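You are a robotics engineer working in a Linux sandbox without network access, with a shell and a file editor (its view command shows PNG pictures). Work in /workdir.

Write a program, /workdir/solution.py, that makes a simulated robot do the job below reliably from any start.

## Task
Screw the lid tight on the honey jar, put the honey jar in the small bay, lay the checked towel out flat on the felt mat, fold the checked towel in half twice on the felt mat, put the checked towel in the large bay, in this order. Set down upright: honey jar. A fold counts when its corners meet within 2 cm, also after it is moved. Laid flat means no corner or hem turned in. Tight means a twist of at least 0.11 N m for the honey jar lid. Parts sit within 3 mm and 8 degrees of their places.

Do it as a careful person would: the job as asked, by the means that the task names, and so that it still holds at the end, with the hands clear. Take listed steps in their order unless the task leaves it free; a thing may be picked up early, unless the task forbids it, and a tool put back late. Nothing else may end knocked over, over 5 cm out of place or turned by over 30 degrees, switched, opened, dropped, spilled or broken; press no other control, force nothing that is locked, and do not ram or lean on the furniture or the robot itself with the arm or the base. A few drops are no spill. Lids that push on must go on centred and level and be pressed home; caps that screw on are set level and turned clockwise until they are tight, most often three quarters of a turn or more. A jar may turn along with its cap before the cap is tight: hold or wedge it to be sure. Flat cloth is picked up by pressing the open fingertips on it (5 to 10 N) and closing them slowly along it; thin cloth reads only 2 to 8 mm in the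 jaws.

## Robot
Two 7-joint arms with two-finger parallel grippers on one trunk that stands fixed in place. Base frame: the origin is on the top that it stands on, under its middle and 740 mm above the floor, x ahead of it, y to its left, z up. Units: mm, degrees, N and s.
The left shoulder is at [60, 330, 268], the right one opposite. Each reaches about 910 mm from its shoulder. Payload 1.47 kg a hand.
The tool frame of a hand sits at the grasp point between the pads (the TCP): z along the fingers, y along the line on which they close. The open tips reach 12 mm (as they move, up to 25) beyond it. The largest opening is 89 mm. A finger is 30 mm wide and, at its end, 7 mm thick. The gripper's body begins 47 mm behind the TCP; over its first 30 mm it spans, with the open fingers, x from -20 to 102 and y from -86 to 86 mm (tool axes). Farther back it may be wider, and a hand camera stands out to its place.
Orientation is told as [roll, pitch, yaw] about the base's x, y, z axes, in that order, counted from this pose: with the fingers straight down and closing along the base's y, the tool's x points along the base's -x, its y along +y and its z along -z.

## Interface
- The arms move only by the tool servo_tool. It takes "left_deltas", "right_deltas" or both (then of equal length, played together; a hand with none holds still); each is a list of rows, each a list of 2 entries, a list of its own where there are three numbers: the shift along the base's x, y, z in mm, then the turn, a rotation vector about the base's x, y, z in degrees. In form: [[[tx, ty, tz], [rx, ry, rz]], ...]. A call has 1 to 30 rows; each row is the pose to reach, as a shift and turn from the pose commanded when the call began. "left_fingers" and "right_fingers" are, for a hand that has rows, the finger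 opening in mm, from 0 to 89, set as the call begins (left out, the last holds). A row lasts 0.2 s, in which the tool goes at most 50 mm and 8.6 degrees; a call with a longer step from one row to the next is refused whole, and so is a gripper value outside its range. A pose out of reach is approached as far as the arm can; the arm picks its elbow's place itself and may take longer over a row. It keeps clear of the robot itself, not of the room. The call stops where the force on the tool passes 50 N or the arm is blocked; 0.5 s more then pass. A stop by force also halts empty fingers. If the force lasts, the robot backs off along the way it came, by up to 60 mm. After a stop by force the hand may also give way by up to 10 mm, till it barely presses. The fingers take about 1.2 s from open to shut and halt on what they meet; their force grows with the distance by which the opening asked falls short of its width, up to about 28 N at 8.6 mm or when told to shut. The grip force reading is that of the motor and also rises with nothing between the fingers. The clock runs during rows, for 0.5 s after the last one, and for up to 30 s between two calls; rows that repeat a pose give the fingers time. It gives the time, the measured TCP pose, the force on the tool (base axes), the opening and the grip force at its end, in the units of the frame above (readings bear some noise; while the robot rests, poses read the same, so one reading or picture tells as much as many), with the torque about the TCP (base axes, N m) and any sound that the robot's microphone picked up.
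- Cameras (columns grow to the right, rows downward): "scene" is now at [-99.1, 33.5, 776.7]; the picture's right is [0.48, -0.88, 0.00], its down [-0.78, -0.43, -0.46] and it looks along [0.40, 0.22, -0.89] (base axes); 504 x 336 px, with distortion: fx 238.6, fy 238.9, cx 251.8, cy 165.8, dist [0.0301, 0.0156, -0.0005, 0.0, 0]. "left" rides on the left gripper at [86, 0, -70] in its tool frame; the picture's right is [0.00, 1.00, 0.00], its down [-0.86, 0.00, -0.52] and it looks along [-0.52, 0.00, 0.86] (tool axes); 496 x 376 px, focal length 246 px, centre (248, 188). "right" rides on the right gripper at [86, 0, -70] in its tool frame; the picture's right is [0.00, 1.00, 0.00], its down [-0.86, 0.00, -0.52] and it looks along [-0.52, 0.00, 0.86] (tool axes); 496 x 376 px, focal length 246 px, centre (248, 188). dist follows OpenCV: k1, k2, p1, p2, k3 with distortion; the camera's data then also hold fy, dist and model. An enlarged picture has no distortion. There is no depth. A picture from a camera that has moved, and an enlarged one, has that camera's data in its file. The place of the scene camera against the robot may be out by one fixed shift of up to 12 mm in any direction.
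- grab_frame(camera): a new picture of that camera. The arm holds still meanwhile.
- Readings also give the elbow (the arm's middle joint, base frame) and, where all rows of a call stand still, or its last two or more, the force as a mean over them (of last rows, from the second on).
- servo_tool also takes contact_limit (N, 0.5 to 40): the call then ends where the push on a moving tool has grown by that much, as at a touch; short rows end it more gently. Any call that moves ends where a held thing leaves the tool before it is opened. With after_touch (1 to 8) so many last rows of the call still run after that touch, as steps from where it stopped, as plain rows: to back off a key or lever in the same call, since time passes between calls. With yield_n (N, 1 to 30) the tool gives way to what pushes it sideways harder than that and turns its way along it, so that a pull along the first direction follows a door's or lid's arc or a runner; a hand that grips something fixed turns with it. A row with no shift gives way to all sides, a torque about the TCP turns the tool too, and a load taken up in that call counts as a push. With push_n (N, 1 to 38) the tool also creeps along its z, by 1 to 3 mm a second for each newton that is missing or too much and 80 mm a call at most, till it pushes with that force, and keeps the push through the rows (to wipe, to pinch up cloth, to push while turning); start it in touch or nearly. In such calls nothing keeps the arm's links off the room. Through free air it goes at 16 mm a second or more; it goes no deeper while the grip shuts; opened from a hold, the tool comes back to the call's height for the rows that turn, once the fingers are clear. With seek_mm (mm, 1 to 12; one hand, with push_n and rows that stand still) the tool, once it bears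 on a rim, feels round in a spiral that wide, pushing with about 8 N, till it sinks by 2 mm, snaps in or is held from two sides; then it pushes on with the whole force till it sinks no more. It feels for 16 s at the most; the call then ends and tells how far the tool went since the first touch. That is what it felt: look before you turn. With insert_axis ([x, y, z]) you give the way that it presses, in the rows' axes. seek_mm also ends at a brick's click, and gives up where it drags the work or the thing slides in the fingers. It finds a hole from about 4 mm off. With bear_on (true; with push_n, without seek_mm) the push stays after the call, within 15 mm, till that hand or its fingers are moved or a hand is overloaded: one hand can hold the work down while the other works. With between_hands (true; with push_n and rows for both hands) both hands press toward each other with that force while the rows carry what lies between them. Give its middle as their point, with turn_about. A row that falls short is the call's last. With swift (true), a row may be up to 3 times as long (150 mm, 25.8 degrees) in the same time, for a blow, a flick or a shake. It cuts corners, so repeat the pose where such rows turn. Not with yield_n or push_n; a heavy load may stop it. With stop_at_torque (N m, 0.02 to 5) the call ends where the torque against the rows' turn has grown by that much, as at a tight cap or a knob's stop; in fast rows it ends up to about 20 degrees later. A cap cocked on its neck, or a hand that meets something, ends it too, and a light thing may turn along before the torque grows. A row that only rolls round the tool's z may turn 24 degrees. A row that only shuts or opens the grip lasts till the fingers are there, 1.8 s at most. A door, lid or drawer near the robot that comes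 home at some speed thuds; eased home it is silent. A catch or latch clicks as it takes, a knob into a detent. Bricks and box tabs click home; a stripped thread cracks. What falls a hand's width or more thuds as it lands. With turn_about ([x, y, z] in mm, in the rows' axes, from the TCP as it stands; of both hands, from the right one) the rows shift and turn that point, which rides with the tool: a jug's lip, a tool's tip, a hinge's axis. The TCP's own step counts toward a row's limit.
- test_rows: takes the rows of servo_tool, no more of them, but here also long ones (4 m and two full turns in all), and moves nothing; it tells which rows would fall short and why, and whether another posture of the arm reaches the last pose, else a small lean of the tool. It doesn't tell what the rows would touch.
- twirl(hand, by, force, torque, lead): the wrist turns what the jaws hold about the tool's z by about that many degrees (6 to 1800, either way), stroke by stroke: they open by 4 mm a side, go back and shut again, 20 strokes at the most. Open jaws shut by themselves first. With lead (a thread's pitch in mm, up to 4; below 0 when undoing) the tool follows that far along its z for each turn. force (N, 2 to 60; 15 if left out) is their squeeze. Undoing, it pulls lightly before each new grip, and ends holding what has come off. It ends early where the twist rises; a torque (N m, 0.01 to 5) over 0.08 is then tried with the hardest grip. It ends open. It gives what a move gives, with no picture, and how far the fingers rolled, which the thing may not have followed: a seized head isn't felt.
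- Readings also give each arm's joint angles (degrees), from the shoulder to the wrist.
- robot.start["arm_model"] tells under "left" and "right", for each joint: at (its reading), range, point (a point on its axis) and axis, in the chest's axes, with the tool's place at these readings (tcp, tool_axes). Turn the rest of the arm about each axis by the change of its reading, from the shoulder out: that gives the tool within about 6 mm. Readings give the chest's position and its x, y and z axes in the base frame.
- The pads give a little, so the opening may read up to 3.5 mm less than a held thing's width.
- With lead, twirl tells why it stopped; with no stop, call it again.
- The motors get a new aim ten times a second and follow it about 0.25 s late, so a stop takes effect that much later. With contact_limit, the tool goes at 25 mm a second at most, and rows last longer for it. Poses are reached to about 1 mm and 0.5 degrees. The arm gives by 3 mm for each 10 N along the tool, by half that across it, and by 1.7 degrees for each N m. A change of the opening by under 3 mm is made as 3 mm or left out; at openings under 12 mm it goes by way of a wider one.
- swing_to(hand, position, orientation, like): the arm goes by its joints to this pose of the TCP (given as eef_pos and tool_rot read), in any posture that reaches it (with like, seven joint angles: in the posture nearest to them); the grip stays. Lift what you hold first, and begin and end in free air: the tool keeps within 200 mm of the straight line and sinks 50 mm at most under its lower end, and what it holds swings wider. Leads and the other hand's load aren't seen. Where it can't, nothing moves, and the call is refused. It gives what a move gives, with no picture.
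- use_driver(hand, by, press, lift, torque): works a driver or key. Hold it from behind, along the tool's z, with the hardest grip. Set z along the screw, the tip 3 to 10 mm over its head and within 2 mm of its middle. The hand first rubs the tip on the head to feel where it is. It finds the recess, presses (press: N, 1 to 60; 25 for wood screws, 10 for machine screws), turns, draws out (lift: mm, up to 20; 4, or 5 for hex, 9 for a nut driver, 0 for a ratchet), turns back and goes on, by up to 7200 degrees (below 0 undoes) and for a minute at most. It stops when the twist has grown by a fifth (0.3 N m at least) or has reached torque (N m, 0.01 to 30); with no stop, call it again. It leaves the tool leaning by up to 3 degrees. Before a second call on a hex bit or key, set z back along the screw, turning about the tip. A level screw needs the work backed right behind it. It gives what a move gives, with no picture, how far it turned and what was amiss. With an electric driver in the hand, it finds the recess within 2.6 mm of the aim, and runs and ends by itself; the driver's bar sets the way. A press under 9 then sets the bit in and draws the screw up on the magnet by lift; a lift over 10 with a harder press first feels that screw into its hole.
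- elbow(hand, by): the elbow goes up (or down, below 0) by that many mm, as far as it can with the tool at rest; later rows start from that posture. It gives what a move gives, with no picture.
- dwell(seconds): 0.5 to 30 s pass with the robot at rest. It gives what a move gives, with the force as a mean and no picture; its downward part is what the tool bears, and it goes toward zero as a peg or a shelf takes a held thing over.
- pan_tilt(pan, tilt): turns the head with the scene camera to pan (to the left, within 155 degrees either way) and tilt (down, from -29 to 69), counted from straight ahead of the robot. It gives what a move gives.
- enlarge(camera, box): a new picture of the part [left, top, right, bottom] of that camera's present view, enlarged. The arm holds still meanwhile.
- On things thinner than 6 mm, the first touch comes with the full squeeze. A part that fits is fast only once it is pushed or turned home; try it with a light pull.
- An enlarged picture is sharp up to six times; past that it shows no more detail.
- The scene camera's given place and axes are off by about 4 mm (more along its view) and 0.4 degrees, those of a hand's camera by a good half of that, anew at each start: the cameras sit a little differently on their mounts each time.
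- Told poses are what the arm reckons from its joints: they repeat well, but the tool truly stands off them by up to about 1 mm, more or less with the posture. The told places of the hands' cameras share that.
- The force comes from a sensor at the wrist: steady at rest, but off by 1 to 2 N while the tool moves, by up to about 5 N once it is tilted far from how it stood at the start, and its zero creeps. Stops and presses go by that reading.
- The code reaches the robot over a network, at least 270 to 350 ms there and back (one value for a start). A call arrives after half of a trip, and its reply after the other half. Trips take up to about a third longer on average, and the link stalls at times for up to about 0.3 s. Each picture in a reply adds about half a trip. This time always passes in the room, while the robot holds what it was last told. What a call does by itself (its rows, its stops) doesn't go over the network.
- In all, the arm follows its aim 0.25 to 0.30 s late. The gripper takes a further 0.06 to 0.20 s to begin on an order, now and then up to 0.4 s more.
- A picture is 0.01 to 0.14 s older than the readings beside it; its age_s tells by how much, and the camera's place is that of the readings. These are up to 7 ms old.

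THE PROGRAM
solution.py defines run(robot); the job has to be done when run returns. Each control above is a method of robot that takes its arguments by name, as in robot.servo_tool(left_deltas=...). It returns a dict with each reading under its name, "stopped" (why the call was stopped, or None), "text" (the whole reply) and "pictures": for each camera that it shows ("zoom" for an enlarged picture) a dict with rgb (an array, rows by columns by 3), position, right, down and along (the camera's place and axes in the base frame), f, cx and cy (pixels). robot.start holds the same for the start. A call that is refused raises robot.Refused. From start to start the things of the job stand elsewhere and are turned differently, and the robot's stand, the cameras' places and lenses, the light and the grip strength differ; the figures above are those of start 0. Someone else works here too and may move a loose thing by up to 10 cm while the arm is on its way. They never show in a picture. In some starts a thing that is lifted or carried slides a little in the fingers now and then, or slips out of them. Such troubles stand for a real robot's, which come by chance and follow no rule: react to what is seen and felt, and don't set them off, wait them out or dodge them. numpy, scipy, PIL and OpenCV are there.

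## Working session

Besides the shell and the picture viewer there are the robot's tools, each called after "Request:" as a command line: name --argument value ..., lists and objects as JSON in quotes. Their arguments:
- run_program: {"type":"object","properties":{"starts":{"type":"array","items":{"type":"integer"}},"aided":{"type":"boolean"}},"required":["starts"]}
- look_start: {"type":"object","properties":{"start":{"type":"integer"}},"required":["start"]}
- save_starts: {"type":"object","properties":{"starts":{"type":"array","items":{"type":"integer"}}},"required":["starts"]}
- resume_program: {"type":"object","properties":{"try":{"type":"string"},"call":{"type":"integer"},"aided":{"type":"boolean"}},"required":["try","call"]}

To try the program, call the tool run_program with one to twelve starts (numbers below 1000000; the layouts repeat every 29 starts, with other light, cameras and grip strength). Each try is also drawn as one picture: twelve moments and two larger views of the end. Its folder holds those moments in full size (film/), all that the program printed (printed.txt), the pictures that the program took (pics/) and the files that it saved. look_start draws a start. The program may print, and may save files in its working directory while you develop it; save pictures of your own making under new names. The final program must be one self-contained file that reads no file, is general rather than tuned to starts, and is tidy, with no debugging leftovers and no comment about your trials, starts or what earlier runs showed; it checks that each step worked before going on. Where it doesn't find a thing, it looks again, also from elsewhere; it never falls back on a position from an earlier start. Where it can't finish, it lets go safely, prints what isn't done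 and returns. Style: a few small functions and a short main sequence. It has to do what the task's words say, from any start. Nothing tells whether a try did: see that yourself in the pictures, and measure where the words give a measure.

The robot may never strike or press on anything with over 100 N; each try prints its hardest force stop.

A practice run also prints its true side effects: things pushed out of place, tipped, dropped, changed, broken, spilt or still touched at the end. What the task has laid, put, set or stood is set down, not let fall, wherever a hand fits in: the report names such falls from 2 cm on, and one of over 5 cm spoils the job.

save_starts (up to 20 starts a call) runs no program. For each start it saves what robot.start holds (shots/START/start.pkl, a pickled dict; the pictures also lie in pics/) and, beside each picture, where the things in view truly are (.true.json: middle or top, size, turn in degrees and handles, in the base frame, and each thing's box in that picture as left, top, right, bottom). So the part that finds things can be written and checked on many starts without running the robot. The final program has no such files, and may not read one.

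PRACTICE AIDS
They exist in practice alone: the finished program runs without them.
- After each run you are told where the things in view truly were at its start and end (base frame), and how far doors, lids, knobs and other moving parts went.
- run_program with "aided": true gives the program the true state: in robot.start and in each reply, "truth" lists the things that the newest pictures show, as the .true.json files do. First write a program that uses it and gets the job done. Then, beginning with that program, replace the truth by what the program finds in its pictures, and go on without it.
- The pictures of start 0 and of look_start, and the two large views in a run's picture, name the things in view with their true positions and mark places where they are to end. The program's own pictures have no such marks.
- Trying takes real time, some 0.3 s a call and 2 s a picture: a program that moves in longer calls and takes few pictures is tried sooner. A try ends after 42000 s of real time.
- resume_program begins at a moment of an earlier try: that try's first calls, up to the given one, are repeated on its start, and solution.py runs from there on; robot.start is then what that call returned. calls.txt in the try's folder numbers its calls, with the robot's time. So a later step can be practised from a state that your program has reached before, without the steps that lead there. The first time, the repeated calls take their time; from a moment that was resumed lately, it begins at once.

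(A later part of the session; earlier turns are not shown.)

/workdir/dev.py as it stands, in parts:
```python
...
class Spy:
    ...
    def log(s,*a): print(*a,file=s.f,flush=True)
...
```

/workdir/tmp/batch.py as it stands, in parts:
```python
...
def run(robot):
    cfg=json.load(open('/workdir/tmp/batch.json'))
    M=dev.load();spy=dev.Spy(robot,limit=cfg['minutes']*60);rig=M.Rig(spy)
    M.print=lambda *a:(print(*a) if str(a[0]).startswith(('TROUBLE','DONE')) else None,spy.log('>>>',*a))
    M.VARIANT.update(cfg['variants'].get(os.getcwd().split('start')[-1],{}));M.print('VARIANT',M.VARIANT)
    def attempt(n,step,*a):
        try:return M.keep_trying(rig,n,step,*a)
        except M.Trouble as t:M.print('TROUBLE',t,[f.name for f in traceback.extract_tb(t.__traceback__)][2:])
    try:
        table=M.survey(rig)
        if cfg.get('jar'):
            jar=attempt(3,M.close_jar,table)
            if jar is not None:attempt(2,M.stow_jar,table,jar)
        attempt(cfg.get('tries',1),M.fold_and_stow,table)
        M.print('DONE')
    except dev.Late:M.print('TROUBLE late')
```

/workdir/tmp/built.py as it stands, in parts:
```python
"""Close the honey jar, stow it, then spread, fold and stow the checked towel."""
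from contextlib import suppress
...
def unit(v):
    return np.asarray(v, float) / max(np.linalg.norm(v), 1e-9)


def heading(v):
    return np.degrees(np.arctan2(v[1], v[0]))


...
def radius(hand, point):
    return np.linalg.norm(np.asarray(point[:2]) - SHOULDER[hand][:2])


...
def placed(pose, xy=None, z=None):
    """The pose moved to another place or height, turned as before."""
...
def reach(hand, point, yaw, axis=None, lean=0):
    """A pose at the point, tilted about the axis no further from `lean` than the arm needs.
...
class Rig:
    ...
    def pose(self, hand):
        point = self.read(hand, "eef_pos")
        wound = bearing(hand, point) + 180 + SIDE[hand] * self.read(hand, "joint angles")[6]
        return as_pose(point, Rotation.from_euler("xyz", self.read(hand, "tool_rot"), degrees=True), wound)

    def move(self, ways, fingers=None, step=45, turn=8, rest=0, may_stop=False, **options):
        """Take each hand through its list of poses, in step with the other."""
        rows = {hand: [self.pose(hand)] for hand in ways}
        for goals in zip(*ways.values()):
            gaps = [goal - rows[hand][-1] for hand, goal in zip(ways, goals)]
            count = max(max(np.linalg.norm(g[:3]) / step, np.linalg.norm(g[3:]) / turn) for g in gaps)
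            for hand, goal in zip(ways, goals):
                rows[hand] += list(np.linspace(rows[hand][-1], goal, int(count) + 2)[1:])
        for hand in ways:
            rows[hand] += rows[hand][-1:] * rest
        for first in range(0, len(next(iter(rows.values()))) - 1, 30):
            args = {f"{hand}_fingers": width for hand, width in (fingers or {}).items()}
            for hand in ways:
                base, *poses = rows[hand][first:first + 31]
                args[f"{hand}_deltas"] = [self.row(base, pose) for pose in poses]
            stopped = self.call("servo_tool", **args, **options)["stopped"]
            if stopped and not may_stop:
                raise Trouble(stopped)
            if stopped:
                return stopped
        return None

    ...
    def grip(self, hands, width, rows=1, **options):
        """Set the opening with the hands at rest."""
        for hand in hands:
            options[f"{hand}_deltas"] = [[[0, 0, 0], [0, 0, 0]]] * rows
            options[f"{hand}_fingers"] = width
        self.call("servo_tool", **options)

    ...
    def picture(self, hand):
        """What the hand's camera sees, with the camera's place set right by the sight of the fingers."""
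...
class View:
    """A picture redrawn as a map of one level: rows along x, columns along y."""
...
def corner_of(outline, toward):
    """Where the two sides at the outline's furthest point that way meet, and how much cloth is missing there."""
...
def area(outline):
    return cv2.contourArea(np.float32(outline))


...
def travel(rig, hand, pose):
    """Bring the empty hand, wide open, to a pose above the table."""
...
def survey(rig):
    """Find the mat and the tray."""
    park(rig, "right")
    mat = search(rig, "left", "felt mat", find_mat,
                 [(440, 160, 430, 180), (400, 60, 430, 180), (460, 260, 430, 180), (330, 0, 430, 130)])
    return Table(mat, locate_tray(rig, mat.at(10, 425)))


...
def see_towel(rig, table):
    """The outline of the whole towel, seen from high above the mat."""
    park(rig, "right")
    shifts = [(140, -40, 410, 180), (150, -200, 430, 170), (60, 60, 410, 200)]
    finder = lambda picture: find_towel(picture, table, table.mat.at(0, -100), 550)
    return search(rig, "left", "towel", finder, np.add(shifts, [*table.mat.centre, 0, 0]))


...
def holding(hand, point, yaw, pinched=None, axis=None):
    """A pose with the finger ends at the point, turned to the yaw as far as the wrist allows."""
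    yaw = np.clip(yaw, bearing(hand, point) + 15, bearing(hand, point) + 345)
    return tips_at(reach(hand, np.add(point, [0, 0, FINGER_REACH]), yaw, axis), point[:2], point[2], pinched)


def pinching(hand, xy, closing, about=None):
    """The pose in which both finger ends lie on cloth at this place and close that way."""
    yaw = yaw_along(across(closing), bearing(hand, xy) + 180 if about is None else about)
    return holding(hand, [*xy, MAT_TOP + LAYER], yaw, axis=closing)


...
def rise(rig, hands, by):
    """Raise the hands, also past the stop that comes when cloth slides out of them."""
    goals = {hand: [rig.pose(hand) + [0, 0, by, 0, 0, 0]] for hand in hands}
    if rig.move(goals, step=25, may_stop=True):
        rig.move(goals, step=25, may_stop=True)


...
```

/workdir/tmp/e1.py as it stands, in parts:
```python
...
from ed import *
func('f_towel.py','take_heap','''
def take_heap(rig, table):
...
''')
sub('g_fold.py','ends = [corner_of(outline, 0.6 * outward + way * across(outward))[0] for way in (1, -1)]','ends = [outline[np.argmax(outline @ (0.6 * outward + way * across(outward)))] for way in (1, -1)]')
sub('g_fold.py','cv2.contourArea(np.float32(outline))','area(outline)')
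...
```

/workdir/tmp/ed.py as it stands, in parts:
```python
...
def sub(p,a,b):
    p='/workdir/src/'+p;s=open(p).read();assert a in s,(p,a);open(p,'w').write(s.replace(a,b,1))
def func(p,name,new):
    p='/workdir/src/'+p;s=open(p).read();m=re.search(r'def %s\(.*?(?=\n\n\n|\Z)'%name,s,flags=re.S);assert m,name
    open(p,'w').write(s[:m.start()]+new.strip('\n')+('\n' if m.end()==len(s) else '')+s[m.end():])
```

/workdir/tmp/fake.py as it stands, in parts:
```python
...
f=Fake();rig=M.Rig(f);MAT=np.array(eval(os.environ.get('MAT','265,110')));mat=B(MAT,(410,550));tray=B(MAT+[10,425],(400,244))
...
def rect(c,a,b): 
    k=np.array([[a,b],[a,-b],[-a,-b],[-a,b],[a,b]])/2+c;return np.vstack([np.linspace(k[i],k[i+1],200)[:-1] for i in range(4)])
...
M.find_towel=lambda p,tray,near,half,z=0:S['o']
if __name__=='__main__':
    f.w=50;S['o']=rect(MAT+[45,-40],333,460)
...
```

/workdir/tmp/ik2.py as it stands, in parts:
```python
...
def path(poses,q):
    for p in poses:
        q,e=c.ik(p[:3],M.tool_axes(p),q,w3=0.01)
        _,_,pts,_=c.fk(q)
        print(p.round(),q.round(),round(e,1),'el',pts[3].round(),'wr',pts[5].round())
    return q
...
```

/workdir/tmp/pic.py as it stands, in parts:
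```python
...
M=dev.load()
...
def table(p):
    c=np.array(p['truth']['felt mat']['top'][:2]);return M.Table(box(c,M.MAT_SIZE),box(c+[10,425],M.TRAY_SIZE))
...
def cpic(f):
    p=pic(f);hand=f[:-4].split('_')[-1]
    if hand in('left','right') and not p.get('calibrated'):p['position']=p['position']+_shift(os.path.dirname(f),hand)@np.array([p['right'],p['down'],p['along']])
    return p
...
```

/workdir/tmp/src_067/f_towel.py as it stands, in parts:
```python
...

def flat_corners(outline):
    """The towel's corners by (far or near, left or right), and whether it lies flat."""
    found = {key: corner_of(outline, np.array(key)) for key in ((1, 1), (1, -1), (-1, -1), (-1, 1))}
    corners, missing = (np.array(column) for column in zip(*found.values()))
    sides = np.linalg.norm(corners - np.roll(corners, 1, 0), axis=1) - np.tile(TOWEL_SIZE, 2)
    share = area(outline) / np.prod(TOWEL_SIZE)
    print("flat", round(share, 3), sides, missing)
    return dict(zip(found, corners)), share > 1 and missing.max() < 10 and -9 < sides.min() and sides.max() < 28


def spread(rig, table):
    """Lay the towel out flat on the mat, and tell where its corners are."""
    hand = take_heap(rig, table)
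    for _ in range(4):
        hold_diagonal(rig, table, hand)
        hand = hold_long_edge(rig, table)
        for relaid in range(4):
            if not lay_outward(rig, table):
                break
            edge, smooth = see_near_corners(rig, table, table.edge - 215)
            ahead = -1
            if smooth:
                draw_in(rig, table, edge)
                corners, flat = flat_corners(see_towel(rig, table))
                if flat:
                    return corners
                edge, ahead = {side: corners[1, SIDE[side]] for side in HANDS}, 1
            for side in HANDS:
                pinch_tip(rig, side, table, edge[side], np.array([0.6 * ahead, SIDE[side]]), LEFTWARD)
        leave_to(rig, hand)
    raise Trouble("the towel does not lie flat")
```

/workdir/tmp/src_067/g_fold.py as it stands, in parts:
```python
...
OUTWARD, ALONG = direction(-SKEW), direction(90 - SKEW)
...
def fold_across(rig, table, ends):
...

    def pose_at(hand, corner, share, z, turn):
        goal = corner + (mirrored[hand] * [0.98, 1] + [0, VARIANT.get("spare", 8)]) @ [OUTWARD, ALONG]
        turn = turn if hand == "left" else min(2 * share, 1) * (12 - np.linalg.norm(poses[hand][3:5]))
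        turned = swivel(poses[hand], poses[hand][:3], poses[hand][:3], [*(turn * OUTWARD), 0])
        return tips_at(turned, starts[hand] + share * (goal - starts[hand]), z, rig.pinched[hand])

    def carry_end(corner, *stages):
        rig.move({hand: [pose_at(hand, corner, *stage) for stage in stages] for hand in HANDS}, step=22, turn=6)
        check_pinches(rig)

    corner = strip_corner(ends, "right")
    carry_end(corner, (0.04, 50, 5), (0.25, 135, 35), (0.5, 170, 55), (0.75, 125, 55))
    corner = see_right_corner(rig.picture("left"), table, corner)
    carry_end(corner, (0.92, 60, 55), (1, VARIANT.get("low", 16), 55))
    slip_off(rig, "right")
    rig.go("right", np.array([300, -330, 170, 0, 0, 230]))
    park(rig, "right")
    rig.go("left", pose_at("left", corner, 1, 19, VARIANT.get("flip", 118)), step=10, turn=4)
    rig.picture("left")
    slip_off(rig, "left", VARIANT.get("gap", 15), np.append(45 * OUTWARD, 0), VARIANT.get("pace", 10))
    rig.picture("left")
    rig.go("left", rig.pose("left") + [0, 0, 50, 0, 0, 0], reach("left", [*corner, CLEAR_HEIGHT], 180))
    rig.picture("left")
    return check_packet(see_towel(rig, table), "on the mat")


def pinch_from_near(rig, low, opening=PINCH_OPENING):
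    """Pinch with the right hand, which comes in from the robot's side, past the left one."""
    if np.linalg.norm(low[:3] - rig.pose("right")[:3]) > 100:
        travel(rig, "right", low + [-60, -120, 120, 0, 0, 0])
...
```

```bash
cd /workdir && python3 - <<'E'
import sys;sys.path.insert(0,'tmp')
from pic import *
ims=[]
for s,ns in((31,(129,178,227)),(41,(129,178,227)),(50,(106,155)),(44,(146,)),(38,(123,))):
  for n in ns:
    p=cpic(f'runs/067_start{s}/my/{n}_left.png');T=table(p)
    C=np.array(p['truth']['checked towel']['own_corners']);c=C[np.argmax(C[:,0]+C[:,1])]
    if s==50:c=C[np.argmax(-C[:,0]+C[:,1])]
    print(s,n,C.round().astype(int).tolist(),p['truth']['checked towel']['lies_open'])
    v=M.View(p,c[:2]-[15,15],60,3,0.4);ims.append(np.uint8(v.rgb)[::-1,::-1])
cv2.imwrite('tmp/m.png',np.vstack([np.hstack(ims[:5]),np.hstack(ims[5:])])[...,::-1])
E
grep -h -A4 '^#1[3-5][0-9] \|^#16[0-9] \|^#17[0-3] ' runs/067_start31/log.txt | grep '^#\|checked\| l \[' | sed 's/servo_tool //; s/checked towel//; s/F\[.*w=/w=/; s/el\[.*//' | awk '/^#/{printf "\n%s %s", $1,$4; next}{printf " %s",$0}' | tr -s ' ' | awk '!s[$1]++' | cut -c1-190
```

```text
31 129 [[465, -156, 4], [442, 288, 13], [130, 292, 5], [137, -158, 4]] 1.0
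31 178 [[463, -157, 4], [449, 289, 13], [134, 291, 4], [135, -154, 4]] 1.0
31 227 [[462, -161, 4], [451, 285, 14], [135, 293, 4], [133, -157, 4]] 1.0
41 129 [[464, -161, 4], [452, 284, 14], [136, 295, 8], [137, -155, 4]] 1.0
41 178 [[463, -160, 4], [451, 286, 14], [135, 293, 8], [135, -154, 4]] 1.0
41 227 [[460, -163, 4], [452, 282, 14], [137, 296, 8], [133, -156, 4]] 1.0
50 106 [[112, 293, 5], [116, -157, 16], [434, -158, 3], [433, 298, 1]] 1.0
50 155 [[110, 292, 4], [114, -155, 16], [435, -160, 4], [437, 296, 2]] 1.0
44 146 [[512, -104, 4], [511, 348, 4], [186, 346, 4], [186, -104, 6]] 1.0
38 123 [[515, -109, 4], [515, 346, 6], [187, 345, 7], [188, -107, 4]] 1.0

#130 swing_to l [486. 298.4 219.8] [ 0 0 176] w=88.9/0.0 
#131 grab_frame
#132 press<pinch l [406.5 285.3 104.3] [ 0 0 91] w=44.1/0.1 
#133 press<pinch l [405.6 285.2 29.1] [ 0 0 91] w=44.1/0.7 * [[465, -156, 4], [443, 288, 13], [130, 292, 5], [137, -158, 4]] open=1.0 top=13
#134 press<pinch l [406. 285.1 28.5] [ 0 0 91] w=44.5/1.5 
#135 nip<pinch l [407.9 284.8 29.7] [ 0 0 91] w=2.7/8.1 * [[465, -156, 4], [426, 287, 13], [147, 301, 5], [137, -155, 4]] open=0.99 top=20
#136 rise<nip l [405.6 285.4 40.3] [ 0 0 91] w=2.7/7.9 * [[465, -156, 4], [426, 290, 13], [147, 301, 6], [137, -155, 4]] open=0.98 top=30
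#137 swing_to
#138 grab_frame
#139 press<pinch
#140 press<pinch
#141 press<pinch
#142 nip<pinch * [[448, -155, 4], [426, 290, 13], [145, 295, 6], [157, -161, 4]] open=0.94 top=30
#143 rise<nip * [[445, -156, 4], [426, 290, 13], [145, 295, 6], [157, -161, 4]] open=0.93 top=30
#144 carry<carry_edge l [323.5 279. 333.6] [10 -2 87] w=2.7/7.4 * [[323, -151, 293], [333, 281, 289], [294, 306, 48], [315, -145, 30]] open=0.13 top=325
#145 hang_between<lay_outward l [323.8 288.9 334.6] [10 -1 87] w=2.7/7.7 * [[323, -160, 293], [334, 289, 292], [332, 302, 48], [311, -145, 31]] open=0.08 top=326
#146 carry<carry_edge l [227.7 284.1 321.7] [32 -7 85] w=2.7/7.6 * [[218, -160, 283], [229, 288, 284], [211, 310, 43], [206, -142, 20]] open=0.08 top=315
#147 carry<carry_edge l [545.4 287.4 65.1] [ 0 0 87] w=2.7/7.4 * [[548, -158, 23], [559, 286, 21], [289, 308, 5], [272, -147, 4]] open=0.86 top=55
#148 pan_tilt * [[548, -158, 23], [558, 286, 20], [289, 308, 5], [272, -147, 4]] open=0.86 top=55
#149 enlarge
#150 release<lay_outward l [545.4 287.4 66.1] [ 0 0 87] w=43.7/0.1 * [[544, -153, -76], [550, 285, -73], [291, 308, 5], [278, -148, 4]] open=0.8 top=8
#151 rise<release l [545.9 287.5 109.1] [ 0 0 87] w=43.7/0.0 * [[538, -154, -77], [544, 285, -74], [291, 308, 5], [278, -148, 4]] open=0.78 top=8
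#152 withdraw<travel l [545.5 287.9 140.4] [ 0 0 87] w=43.7/0.0 
#153 swing_to l [346.2 284.7 219.2] [ 0 -4 171] w=43.7/0.1 
#154 travel<look l [346.6 284.5 219.2] [ 0 -4 171] w=88.9/0.0 
#155 grab_frame
#156 withdraw<travel
#157 swing_to
#158 travel<look
#159 grab_frame
#160 press<draw_in l [324.6 273.2 108.5] [ 0 -28 -180] w=30.0/0.3 
#161 press<draw_in l [324.4 272.8 33.6] [ 0 -28 180] w=30.0/0.1 * [[537, -154, -77], [544, 285, -74], [292, 308, 5], [278, -148, 4]] open=0.78 top=8
#162 press<draw_in l [324.3 273. 33.4] [ 0 -28 -180] w=30.4/0.5 
#163 press<draw_in
#164 press<draw_in
#165 press<draw_in
#166 draw_in<spread l [324.3 273. 33.4] [ 0 -28 -180] w=30.4/0.6 
#167 draw_in<spread l [287.7 270.2 33.1] [ 0 -27 -180] w=30.4/0.6 * [[532, -158, -43], [537, 287, -40], [256, 304, 4], [245, -145, 4]] open=0.87 top=10
#168 draw_in<spread l [249.7 267.2 32.7] [ 0 -27 -180] w=30.4/1.2 * [[537, -159, -1], [533, 287, 9], [218, 300, 4], [209, -148, 4]] open=0.99 top=11
#169 draw_in<spread l [207.7 264.5 32.8] [ 0 -28 180] w=30.8/1.0 * [[501, -156, 1], [491, 290, 12], [176, 296, 4], [172, -149, 4]] open=0.99 top=12
#170 draw_in<spread l [168.4 261.4 32.3] [ 0 -28 180] w=29.2/1.3 * [[464, -157, 4], [450, 289, 13], [135, 288, 5], [135, -153, 4]] open=1.0 top=21
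#171 rise<draw_in l [164.8 262.5 74. ] [ 0 -29 180] w=28.5/0.0 * [[463, -157, 4], [449, 289, 13], [134, 291, 4], [135, -154, 4]] open=1.0 top=15
#172 withdraw<travel
#173 swing_to
#174 travel<park
#175 withdraw<travel
```

View /workdir/tmp/m.png

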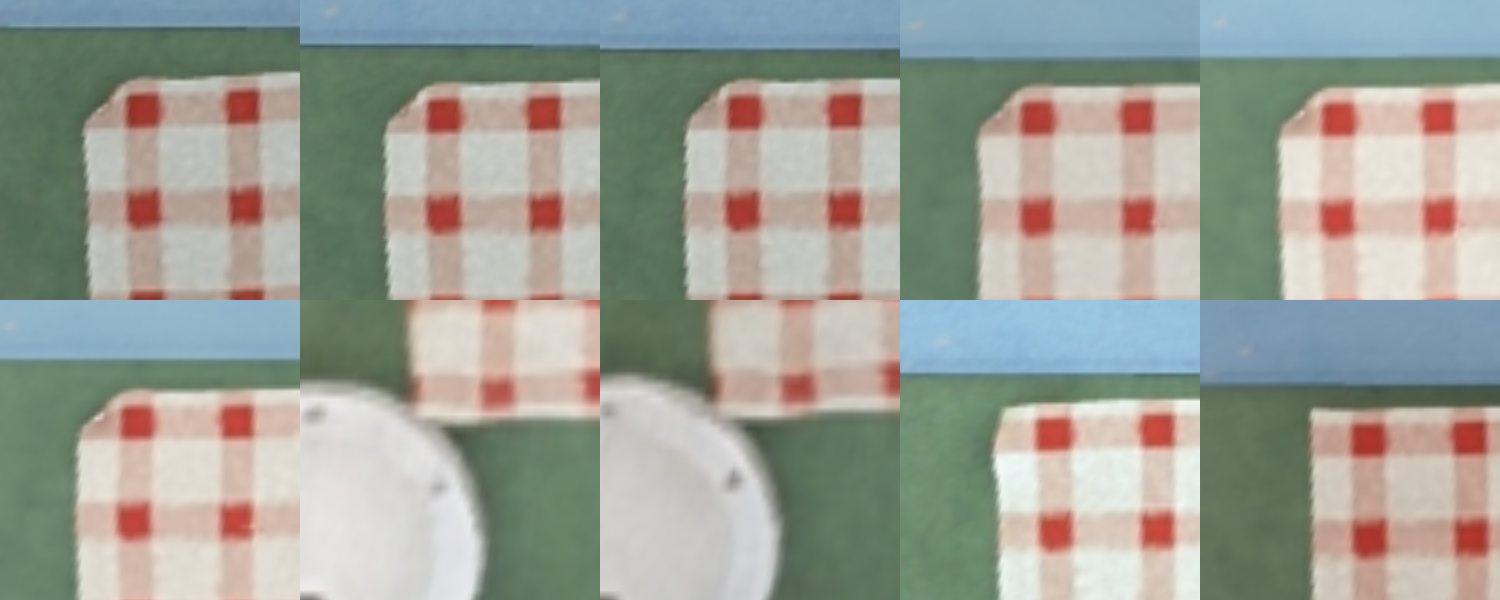

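```bash
cd /workdir && python3 - <<'E'
import sys,re;sys.path.insert(0,'tmp')
from pic import *
ims=[];nn=0;nf=0
for d in sorted(glob.glob('runs/06[4-7]_start*')):
    pics=[]
    for l in open(d+'/log.txt'):
        if l.startswith('#') and 'grab_frame' in l:pics.append((int(l.split()[0][1:]),l.split('camera=')[1].strip()))
        if l.startswith('>>> near'):
            nn+=1
            v=[float(x) for x in re.findall(r'-?\d+\.\d*',l.replace('float64',''))]
            for k,h in enumerate(M.HANDS):
                if v[4+k]>=8:
                    n=[a for a,b in pics if b==h][-1];p=cpic(f'{d}/my/{n:03d}_{h}.png');c=np.array(v[2*k:2*k+2])
                    C=np.array(p['truth']['checked towel']['own_corners']);t=C[np.linalg.norm(C[:,:2]-c,axis=1).argmin()]
                    im=np.uint8(M.View(p,c+[25,-25*M.SIDE[h]],60,3,0.5).rgb)[::-1,::-1].copy()
                    cv2.putText(im,f'{d[5:8]}/{d[-2:]} n {v[4+k]:.0f} z{t[2]:.0f}',(3,232),0,.55,(255,255,0),1);ims.append(im)
        if l.startswith('>>> flat'):
            nf+=1
            v=[float(x) for x in re.findall(r'-?\d+\.\d*',l)]
            if max(v[5:])>=10 or min(v[1:5])<-9 or max(v[1:5])>28 or v[0]<1:print(d,l.strip())
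print(nn,nf,len(ims))
ims+=[ims[0]*0]*(-len(ims)%7)
cv2.imwrite('tmp/m.png',np.vstack([np.hstack(ims[i:i+7]) for i in range(0,len(ims),7)])[...,::-1])
E
```

```text
runs/065_start45 >>> flat 1.015 [-9.3 16.   7.5  9.2] [ 5.8  4.5  5.1 13.7]
runs/065_start45 >>> flat 1.04 [ 5.7 12.2  4.8  7.2] [ 1.2  4.   3.7 15.2]
runs/066_start50 >>> flat 0.958 [  3.1   7.6 -42.1  -5.8] [ 3.8  1.5 32.4  9.7]
runs/067_start31 >>> flat 1.038 [ 5.7 12.   5.5  3.8] [13.3  2.9  0.6  0.9]
runs/067_start31 >>> flat 1.039 [ 8.4 16.2  5.1  4. ] [13.   3.9  1.9  4.6]
runs/067_start31 >>> flat 1.044 [11.4 15.9  4.7  5.8] [15.3  0.8  3.   2.3]
runs/067_start41 >>> flat 1.043 [10.7 12.7  6.3  7. ] [13.8  3.3  3.   0.2]
runs/067_start41 >>> flat 1.041 [10.4 14.   6.6  3.1] [12.9  1.4  3.1  1.7]
runs/067_start41 >>> flat 1.043 [ 8.6 15.   5.4  4.4] [15.   1.5  2.3  1.5]
runs/067_start50 >>> flat 1.043 [ 4.  10.8  7.1 14.6] [ 5.6  3.2  2.8 11.2]
77 53 11
```

View /workdir/tmp/m.png

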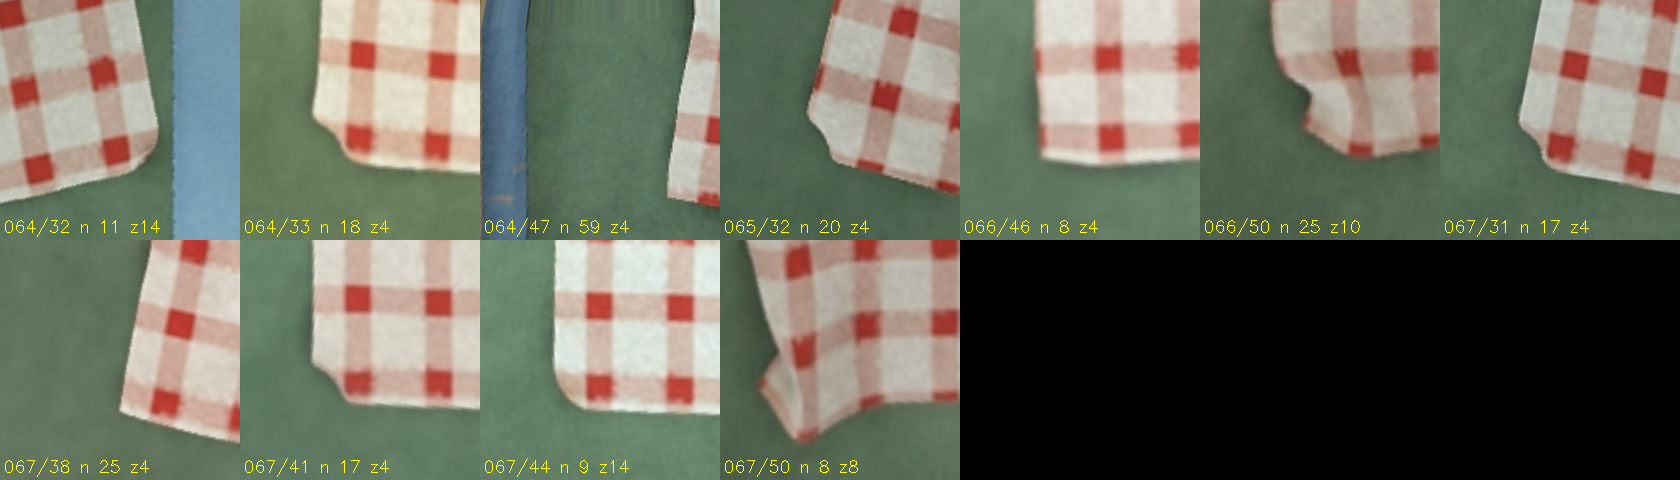

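```bash
cd /workdir && python3 - <<'E'
import sys;sys.path.insert(0,'tmp')
from ed import *
sub('g_fold.py','''    def pose_at(hand, corner, share, z, turn):
        goal = corner + (mirrored[hand] * [0.98, 1] + [0, VARIANT.get("spare", 8)]) @ [OUTWARD, ALONG]
''','''    def pose_at(hand, corner, share, z, turn):
        spare = VARIANT.get("spare", 6) + (hand == "left") * (VARIANT.get("flip", 118) - turn) / 4.5
        goal = corner + (mirrored[hand] * [0.98, 1] + [0, spare]) @ [OUTWARD, ALONG]
''')
sub('g_fold.py','''    carry_end(corner, (0.04, 50, 5), (0.25, 135, 35), (0.5, 170, 55), (0.75, 125, 55))
''','''    turn, low = VARIANT.get("mid", 55), VARIANT.get("low", 0)
    carry_end(corner, (0.04, 45, 5), (0.25, 115, 35), (0.5, 145 - low, turn), (0.7, 95 - low, turn))
''')
sub('g_fold.py','''    carry_end(corner, (0.92, 60, 55), (1, VARIANT.get("low", 16), 55))
''','''    carry_end(corner, (0.87, 40 - low / 2, turn), (1, 16, turn))
''')
func('f_towel.py','flat_corners','''
def see_corners(rig, table):
    """The towel's corners by (far or near, left or right), and those of them at which it does not lie flat."""
    outline = see_towel(rig, table)
    found = {key: corner_of(outline, np.array(key)) for key in ((1, 1), (1, -1), (-1, -1), (-1, 1))}
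    corners = {key: corner for key, (corner, _) in found.items()}
    points = np.array(list(corners.values()))
    sides = np.linalg.norm(points - np.roll(points, 1, 0), axis=1) - np.tile(TOWEL_SIZE, 2)
    print("flat", round(area(outline) / np.prod(TOWEL_SIZE), 3), sides, np.array([gap for _, gap in found.values()]))
    if area(outline) < np.prod(TOWEL_SIZE) or sides.min() < -9 or sides.max() > 28:
        return corners, list(corners)
    behind_arm = lambda corner: radius("left", corner) < 85
    return corners, [key for key, (corner, gap) in found.items() if gap > 9 + 10 * behind_arm(corner)]


def stroke_corner(rig, hand, corner):
    """Sweep the shut fingers out over a far corner that is turned in, and press it flat."""
    outward = unit([1, SIDE[hand]])
    start, end = (pinching(hand, corner - inset * outward, outward) + [0, 0, 2, 0, 0, 0] for inset in (55, 9))
    travel(rig, hand, placed(start, z=CLEAR_HEIGHT))
    rig.go(hand, placed(start, z=start[2] + 20), fingers=0, rest=2)
    rig.go(hand, start, end, step=10)
    rig.grip([hand], 0, rows=3, push_n=PINCH_FORCE)
    rise(rig, [hand], 45)


def smooth_out(rig, table):
    """Flatten the far corners if need be; tell where the corners are and whether the towel lies flat."""
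    corners, faults = see_corners(rig, table)
    for _ in range(2):
        if not faults or min(faults)[0] < 0:
            break
        for hand in [hand for hand in HANDS if (1, SIDE[hand]) in faults]:
            stroke_corner(rig, hand, corners[1, SIDE[hand]])
        corners, faults = see_corners(rig, table)
    return corners, not faults
''')
sub('f_towel.py','flat_corners(see_towel(rig, table))','smooth_out(rig, table)')
E
sed -i "s/^if __name__=='__main__':/if __name__=='__main__':\n    M.VARIANT.update(eval(os.environ.get('V','{}')))/" tmp/fake.py
for m in 265,110 315,160 215,110; do for t in 55 75 90; do echo $m $t; V="{'mid':$t}" MAT=$m python3 tmp/fake.py v 2>&1 | grep -A5 '^pleat' | tail -5 | cut -c1-200 | sed -n '1,2p;4,5p'; done; done
```

```text
265,110 55
302 l[441  29 120 -22  -1 163]q[ 30   6   4 134  33  31 -10]e0 r[305  60 122  10  -7 249]q[ 55   1   3 139  -2  28 -10]e0 d135
305 l[398 -84  41 -22  -1 163]q[ 46  23   5 127  41  17  -5]e0 r[259 -62  43  10  -7 249]q[ 52  -6   2 167   3   8 -18]e0 d145
308 r[250 -75 116  10  -7 249]q[ 51 -28   2 167   3  29 -18]e0 d144
310 r[ 300 -330  170    0    0  230]q[  0 -46   0 164   0  62 -50]e0 d315
265,110 75
303 l[437  18 121  -3  -8 161]q[ 37   7   4 130  -6  35  26]e0 r[305  60 122  10  -7 249]q[ 55   1   3 139  -2  28 -10]e0 d107
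305 l[393 -96  42  -3  -8 161]q[ 49  25   4 119 -13  29  45]e0 r[259 -62  43  10  -7 249]q[ 52  -6   2 167   3   8 -18]e0 d121
308 r[250 -75 116  10  -7 249]q[ 51 -28   2 167   3  29 -18]e0 d119
310 r[ 300 -330  170    0    0  230]q[  0 -46   0 164   0  62 -50]e0 d252
265,110 90
303 l[434  10 121  11 -14 160]q[ 43  12   4 122 -25  47  44]e0 r[305  60 122  10  -7 249]q[ 55   1   3 139  -2  28 -10]e0 d95
306 l[ 390 -105   42   11  -14  160]q[ 55  31   4 108 -27  47  58]e0 r[259 -62  43  10  -7 249]q[ 52  -6   2 167   3   8 -18]e0 d106
309 r[250 -75 116  10  -7 249]q[ 51 -28   2 167   3  29 -18]e0 d89
311 r[ 300 -330  170    0    0  230]q[  0 -46   0 164   0  62 -50]e0 d204
315,160 55
304 l[491  62 120 -22  -1 163]q[ 23  10   4 127  32  36 -15]e0 r[356  96 122  10  -7 249]q[ 52  10   3 127  -1  30 -13]e0 d131
307 l[448 -51  41 -22  -1 163]q[ 38  24   5 123  39  21 -10]e0 r[310 -25  43  10  -7 249]q[ 48   3   3 155   4  10 -23]e0 d139
310 r[301 -38 116  10  -7 249]q[ 47 -14   3 156   4  26 -22]e0 d137
312 r[ 300 -330  170    0    0  230]q[  0 -46   0 164   0  62 -50]e0 d364
315,160 75
304 l[487  51 121  -3  -8 161]q[ 30  10   4 125  -5  36  19]e0 r[356  96 122  10  -7 249]q[ 52  10   3 127  -1  30 -13]e0 d100
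307 l[443 -63  42  -3  -8 161]q[ 43  26   4 118 -11  29  37]e0 r[310 -25  43  10  -7 249]q[ 48   3   3 155   4  10 -23]e0 d115
310 r[301 -38 116  10  -7 249]q[ 47 -14   3 156   4  26 -22]e0 d110
312 r[ 300 -330  170    0    0  230]q[  0 -46   0 164   0  62 -50]e0 d301
315,160 90
305 l[484  43 121  11 -14 160]q[ 36  14   4 120 -26  46  38]e0 r[356  96 122  10  -7 249]q[ 52  10   3 127  -1  30 -13]e0 d90
307 l[440 -72  42  11 -14 160]q[ 48  31   4 108 -28  45  53]e0 r[310 -25  43  10  -7 249]q[ 48   3   3 155   4  10 -23]e0 d102
311 r[301 -38 116  10  -7 249]q[ 47 -14   3 156   4  26 -22]e0 d80
313 r[ 300 -330  170    0    0  230]q[  0 -46   0 164   0  62 -50]e0 d253
215,110 55
301 l[391  29 120 -22  -1 163]q[ 35  -1   4 143  35  29  -8]e0 r[254  59 122  10  -7 249]q[ 61  -4   3 144  -4  28  -2]e0 d137
303 l[348 -84  41 -22  -1 163]q[ 51  19   5 133  46  13  -5]e0 r[208 -63  43  10  -7 249]q[ 58 -12   3 172  -5   8  -3]e0 d146
306 r[199 -76 116  10  -7 249]q[ 60 -36   3 172   0  32  -7]e0 d145
309 r[ 300 -330  170    0    0  230]q[  1 -46  -1 164  -1  62 -49]e0 d304
215,110 75
301 l[387  18 121  -3  -8 161]q[ 41   1   4 137  -7  34  31]e0 r[254  59 122  10  -7 249]q[ 61  -4   3 144  -4  28  -2]e0 d110
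303 l[343 -96  42  -3  -8 161]q[ 53  21   4 125 -15  27  51]e0 r[208 -63  43  10  -7 249]q[ 58 -12   3 172  -5   8  -3]e0 d125
307 r[199 -76 116  10  -7 249]q[ 60 -36   3 172   0  32  -7]e0 d124
309 r[ 300 -330  170    0    0  230]q[  1 -46  -1 164  -1  62 -49]e0 d243
215,110 90
302 l[384  10 121  11 -14 160]q[ 48   6   4 129 -25  47  49]e0 r[254  59 122  10  -7 249]q[ 61  -4   3 144  -4  28  -2]e0 d98
304 l[ 340 -105   42   11  -14  160]q[ 59  27   4 113 -27  46  63]e0 r[208 -63  43  10  -7 249]q[ 58 -12   3 172  -5   8  -3]e0 d109
307 r[199 -76 116  10  -7 249]q[ 60 -36   3 172   0  32  -7]e0 d96
310 r[ 300 -330  170    0    0  230]q[  1 -46  -1 164  -1  62 -49]e0 d197
```

```bash
cd /workdir && python3 - <<'E'
import sys;sys.path.insert(0,'tmp')
from ed import *
sub('g_fold.py','''    rig.go("left", rig.pose("left") + [0, 0, 50, 0, 0, 0], reach("left", [*corner, CLEAR_HEIGHT], 180))
    rig.picture("left")
''','''    rig.go("left", rig.pose("left") + [0, 0, 50, 0, 0, 0], reach("left", [*corner, CLEAR_HEIGHT], 180))
    rig.picture("left")
    if VARIANT.get("wipe"):
        start, end = (holding("left", [*(corner - 20 * OUTWARD + inset * ALONG), VARIANT["wipe"]], 90 + heading(ALONG)) for inset in (85, 5))
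        rig.go("left", placed(start, z=start[2] + 60), start, fingers=0, step=30)
        rig.go("left", end, step=10)
        rise(rig, ["left"], 45)
''')
import json
S=[31,33,38,39,44,45,41,29,54,48,49,51];V={}
for i,s in enumerate(S):
    V[s]=dict(slack=60,spare=[2,8][i%2],flip=122,gap=14,pace=[8,25][i//3%2],mid=[55,70][i//2%2],low=[0,16][i//4%2],wipe=[0,12,16][i%3],**{'raise':[46,58][(i//2+i)%2]},openings=[36,46,56])
json.dump(dict(minutes=66,variants=V,tries=2),open('tmp/batch.json','w'))
E
V="{'wipe':12}" MAT=215,110 python3 tmp/fake.py | tail -3; python3 - <<'E'
import sys;sys.path.insert(0,'/workdir/tmp');sys.argv=['x']
from fake import *
f.w=4;S['o']=rect(MAT+[45,-40],333,460);table=M.survey(rig)
for h in M.HANDS:M.stroke_corner(rig,h,np.array([465,68+M.SIDE[h]*228]));print(rig.pose(h))
E
cp -r src tmp/src_068
```

```text
clamp 4
packet in the large bay [297.    6.2] [170. 235.] 0.9999998818806548
392.8000000000004 199
[458.6 289.6  76.    0.    0.  135. ]
[ 458.6 -153.6   76.     0.     0.   225. ]
```

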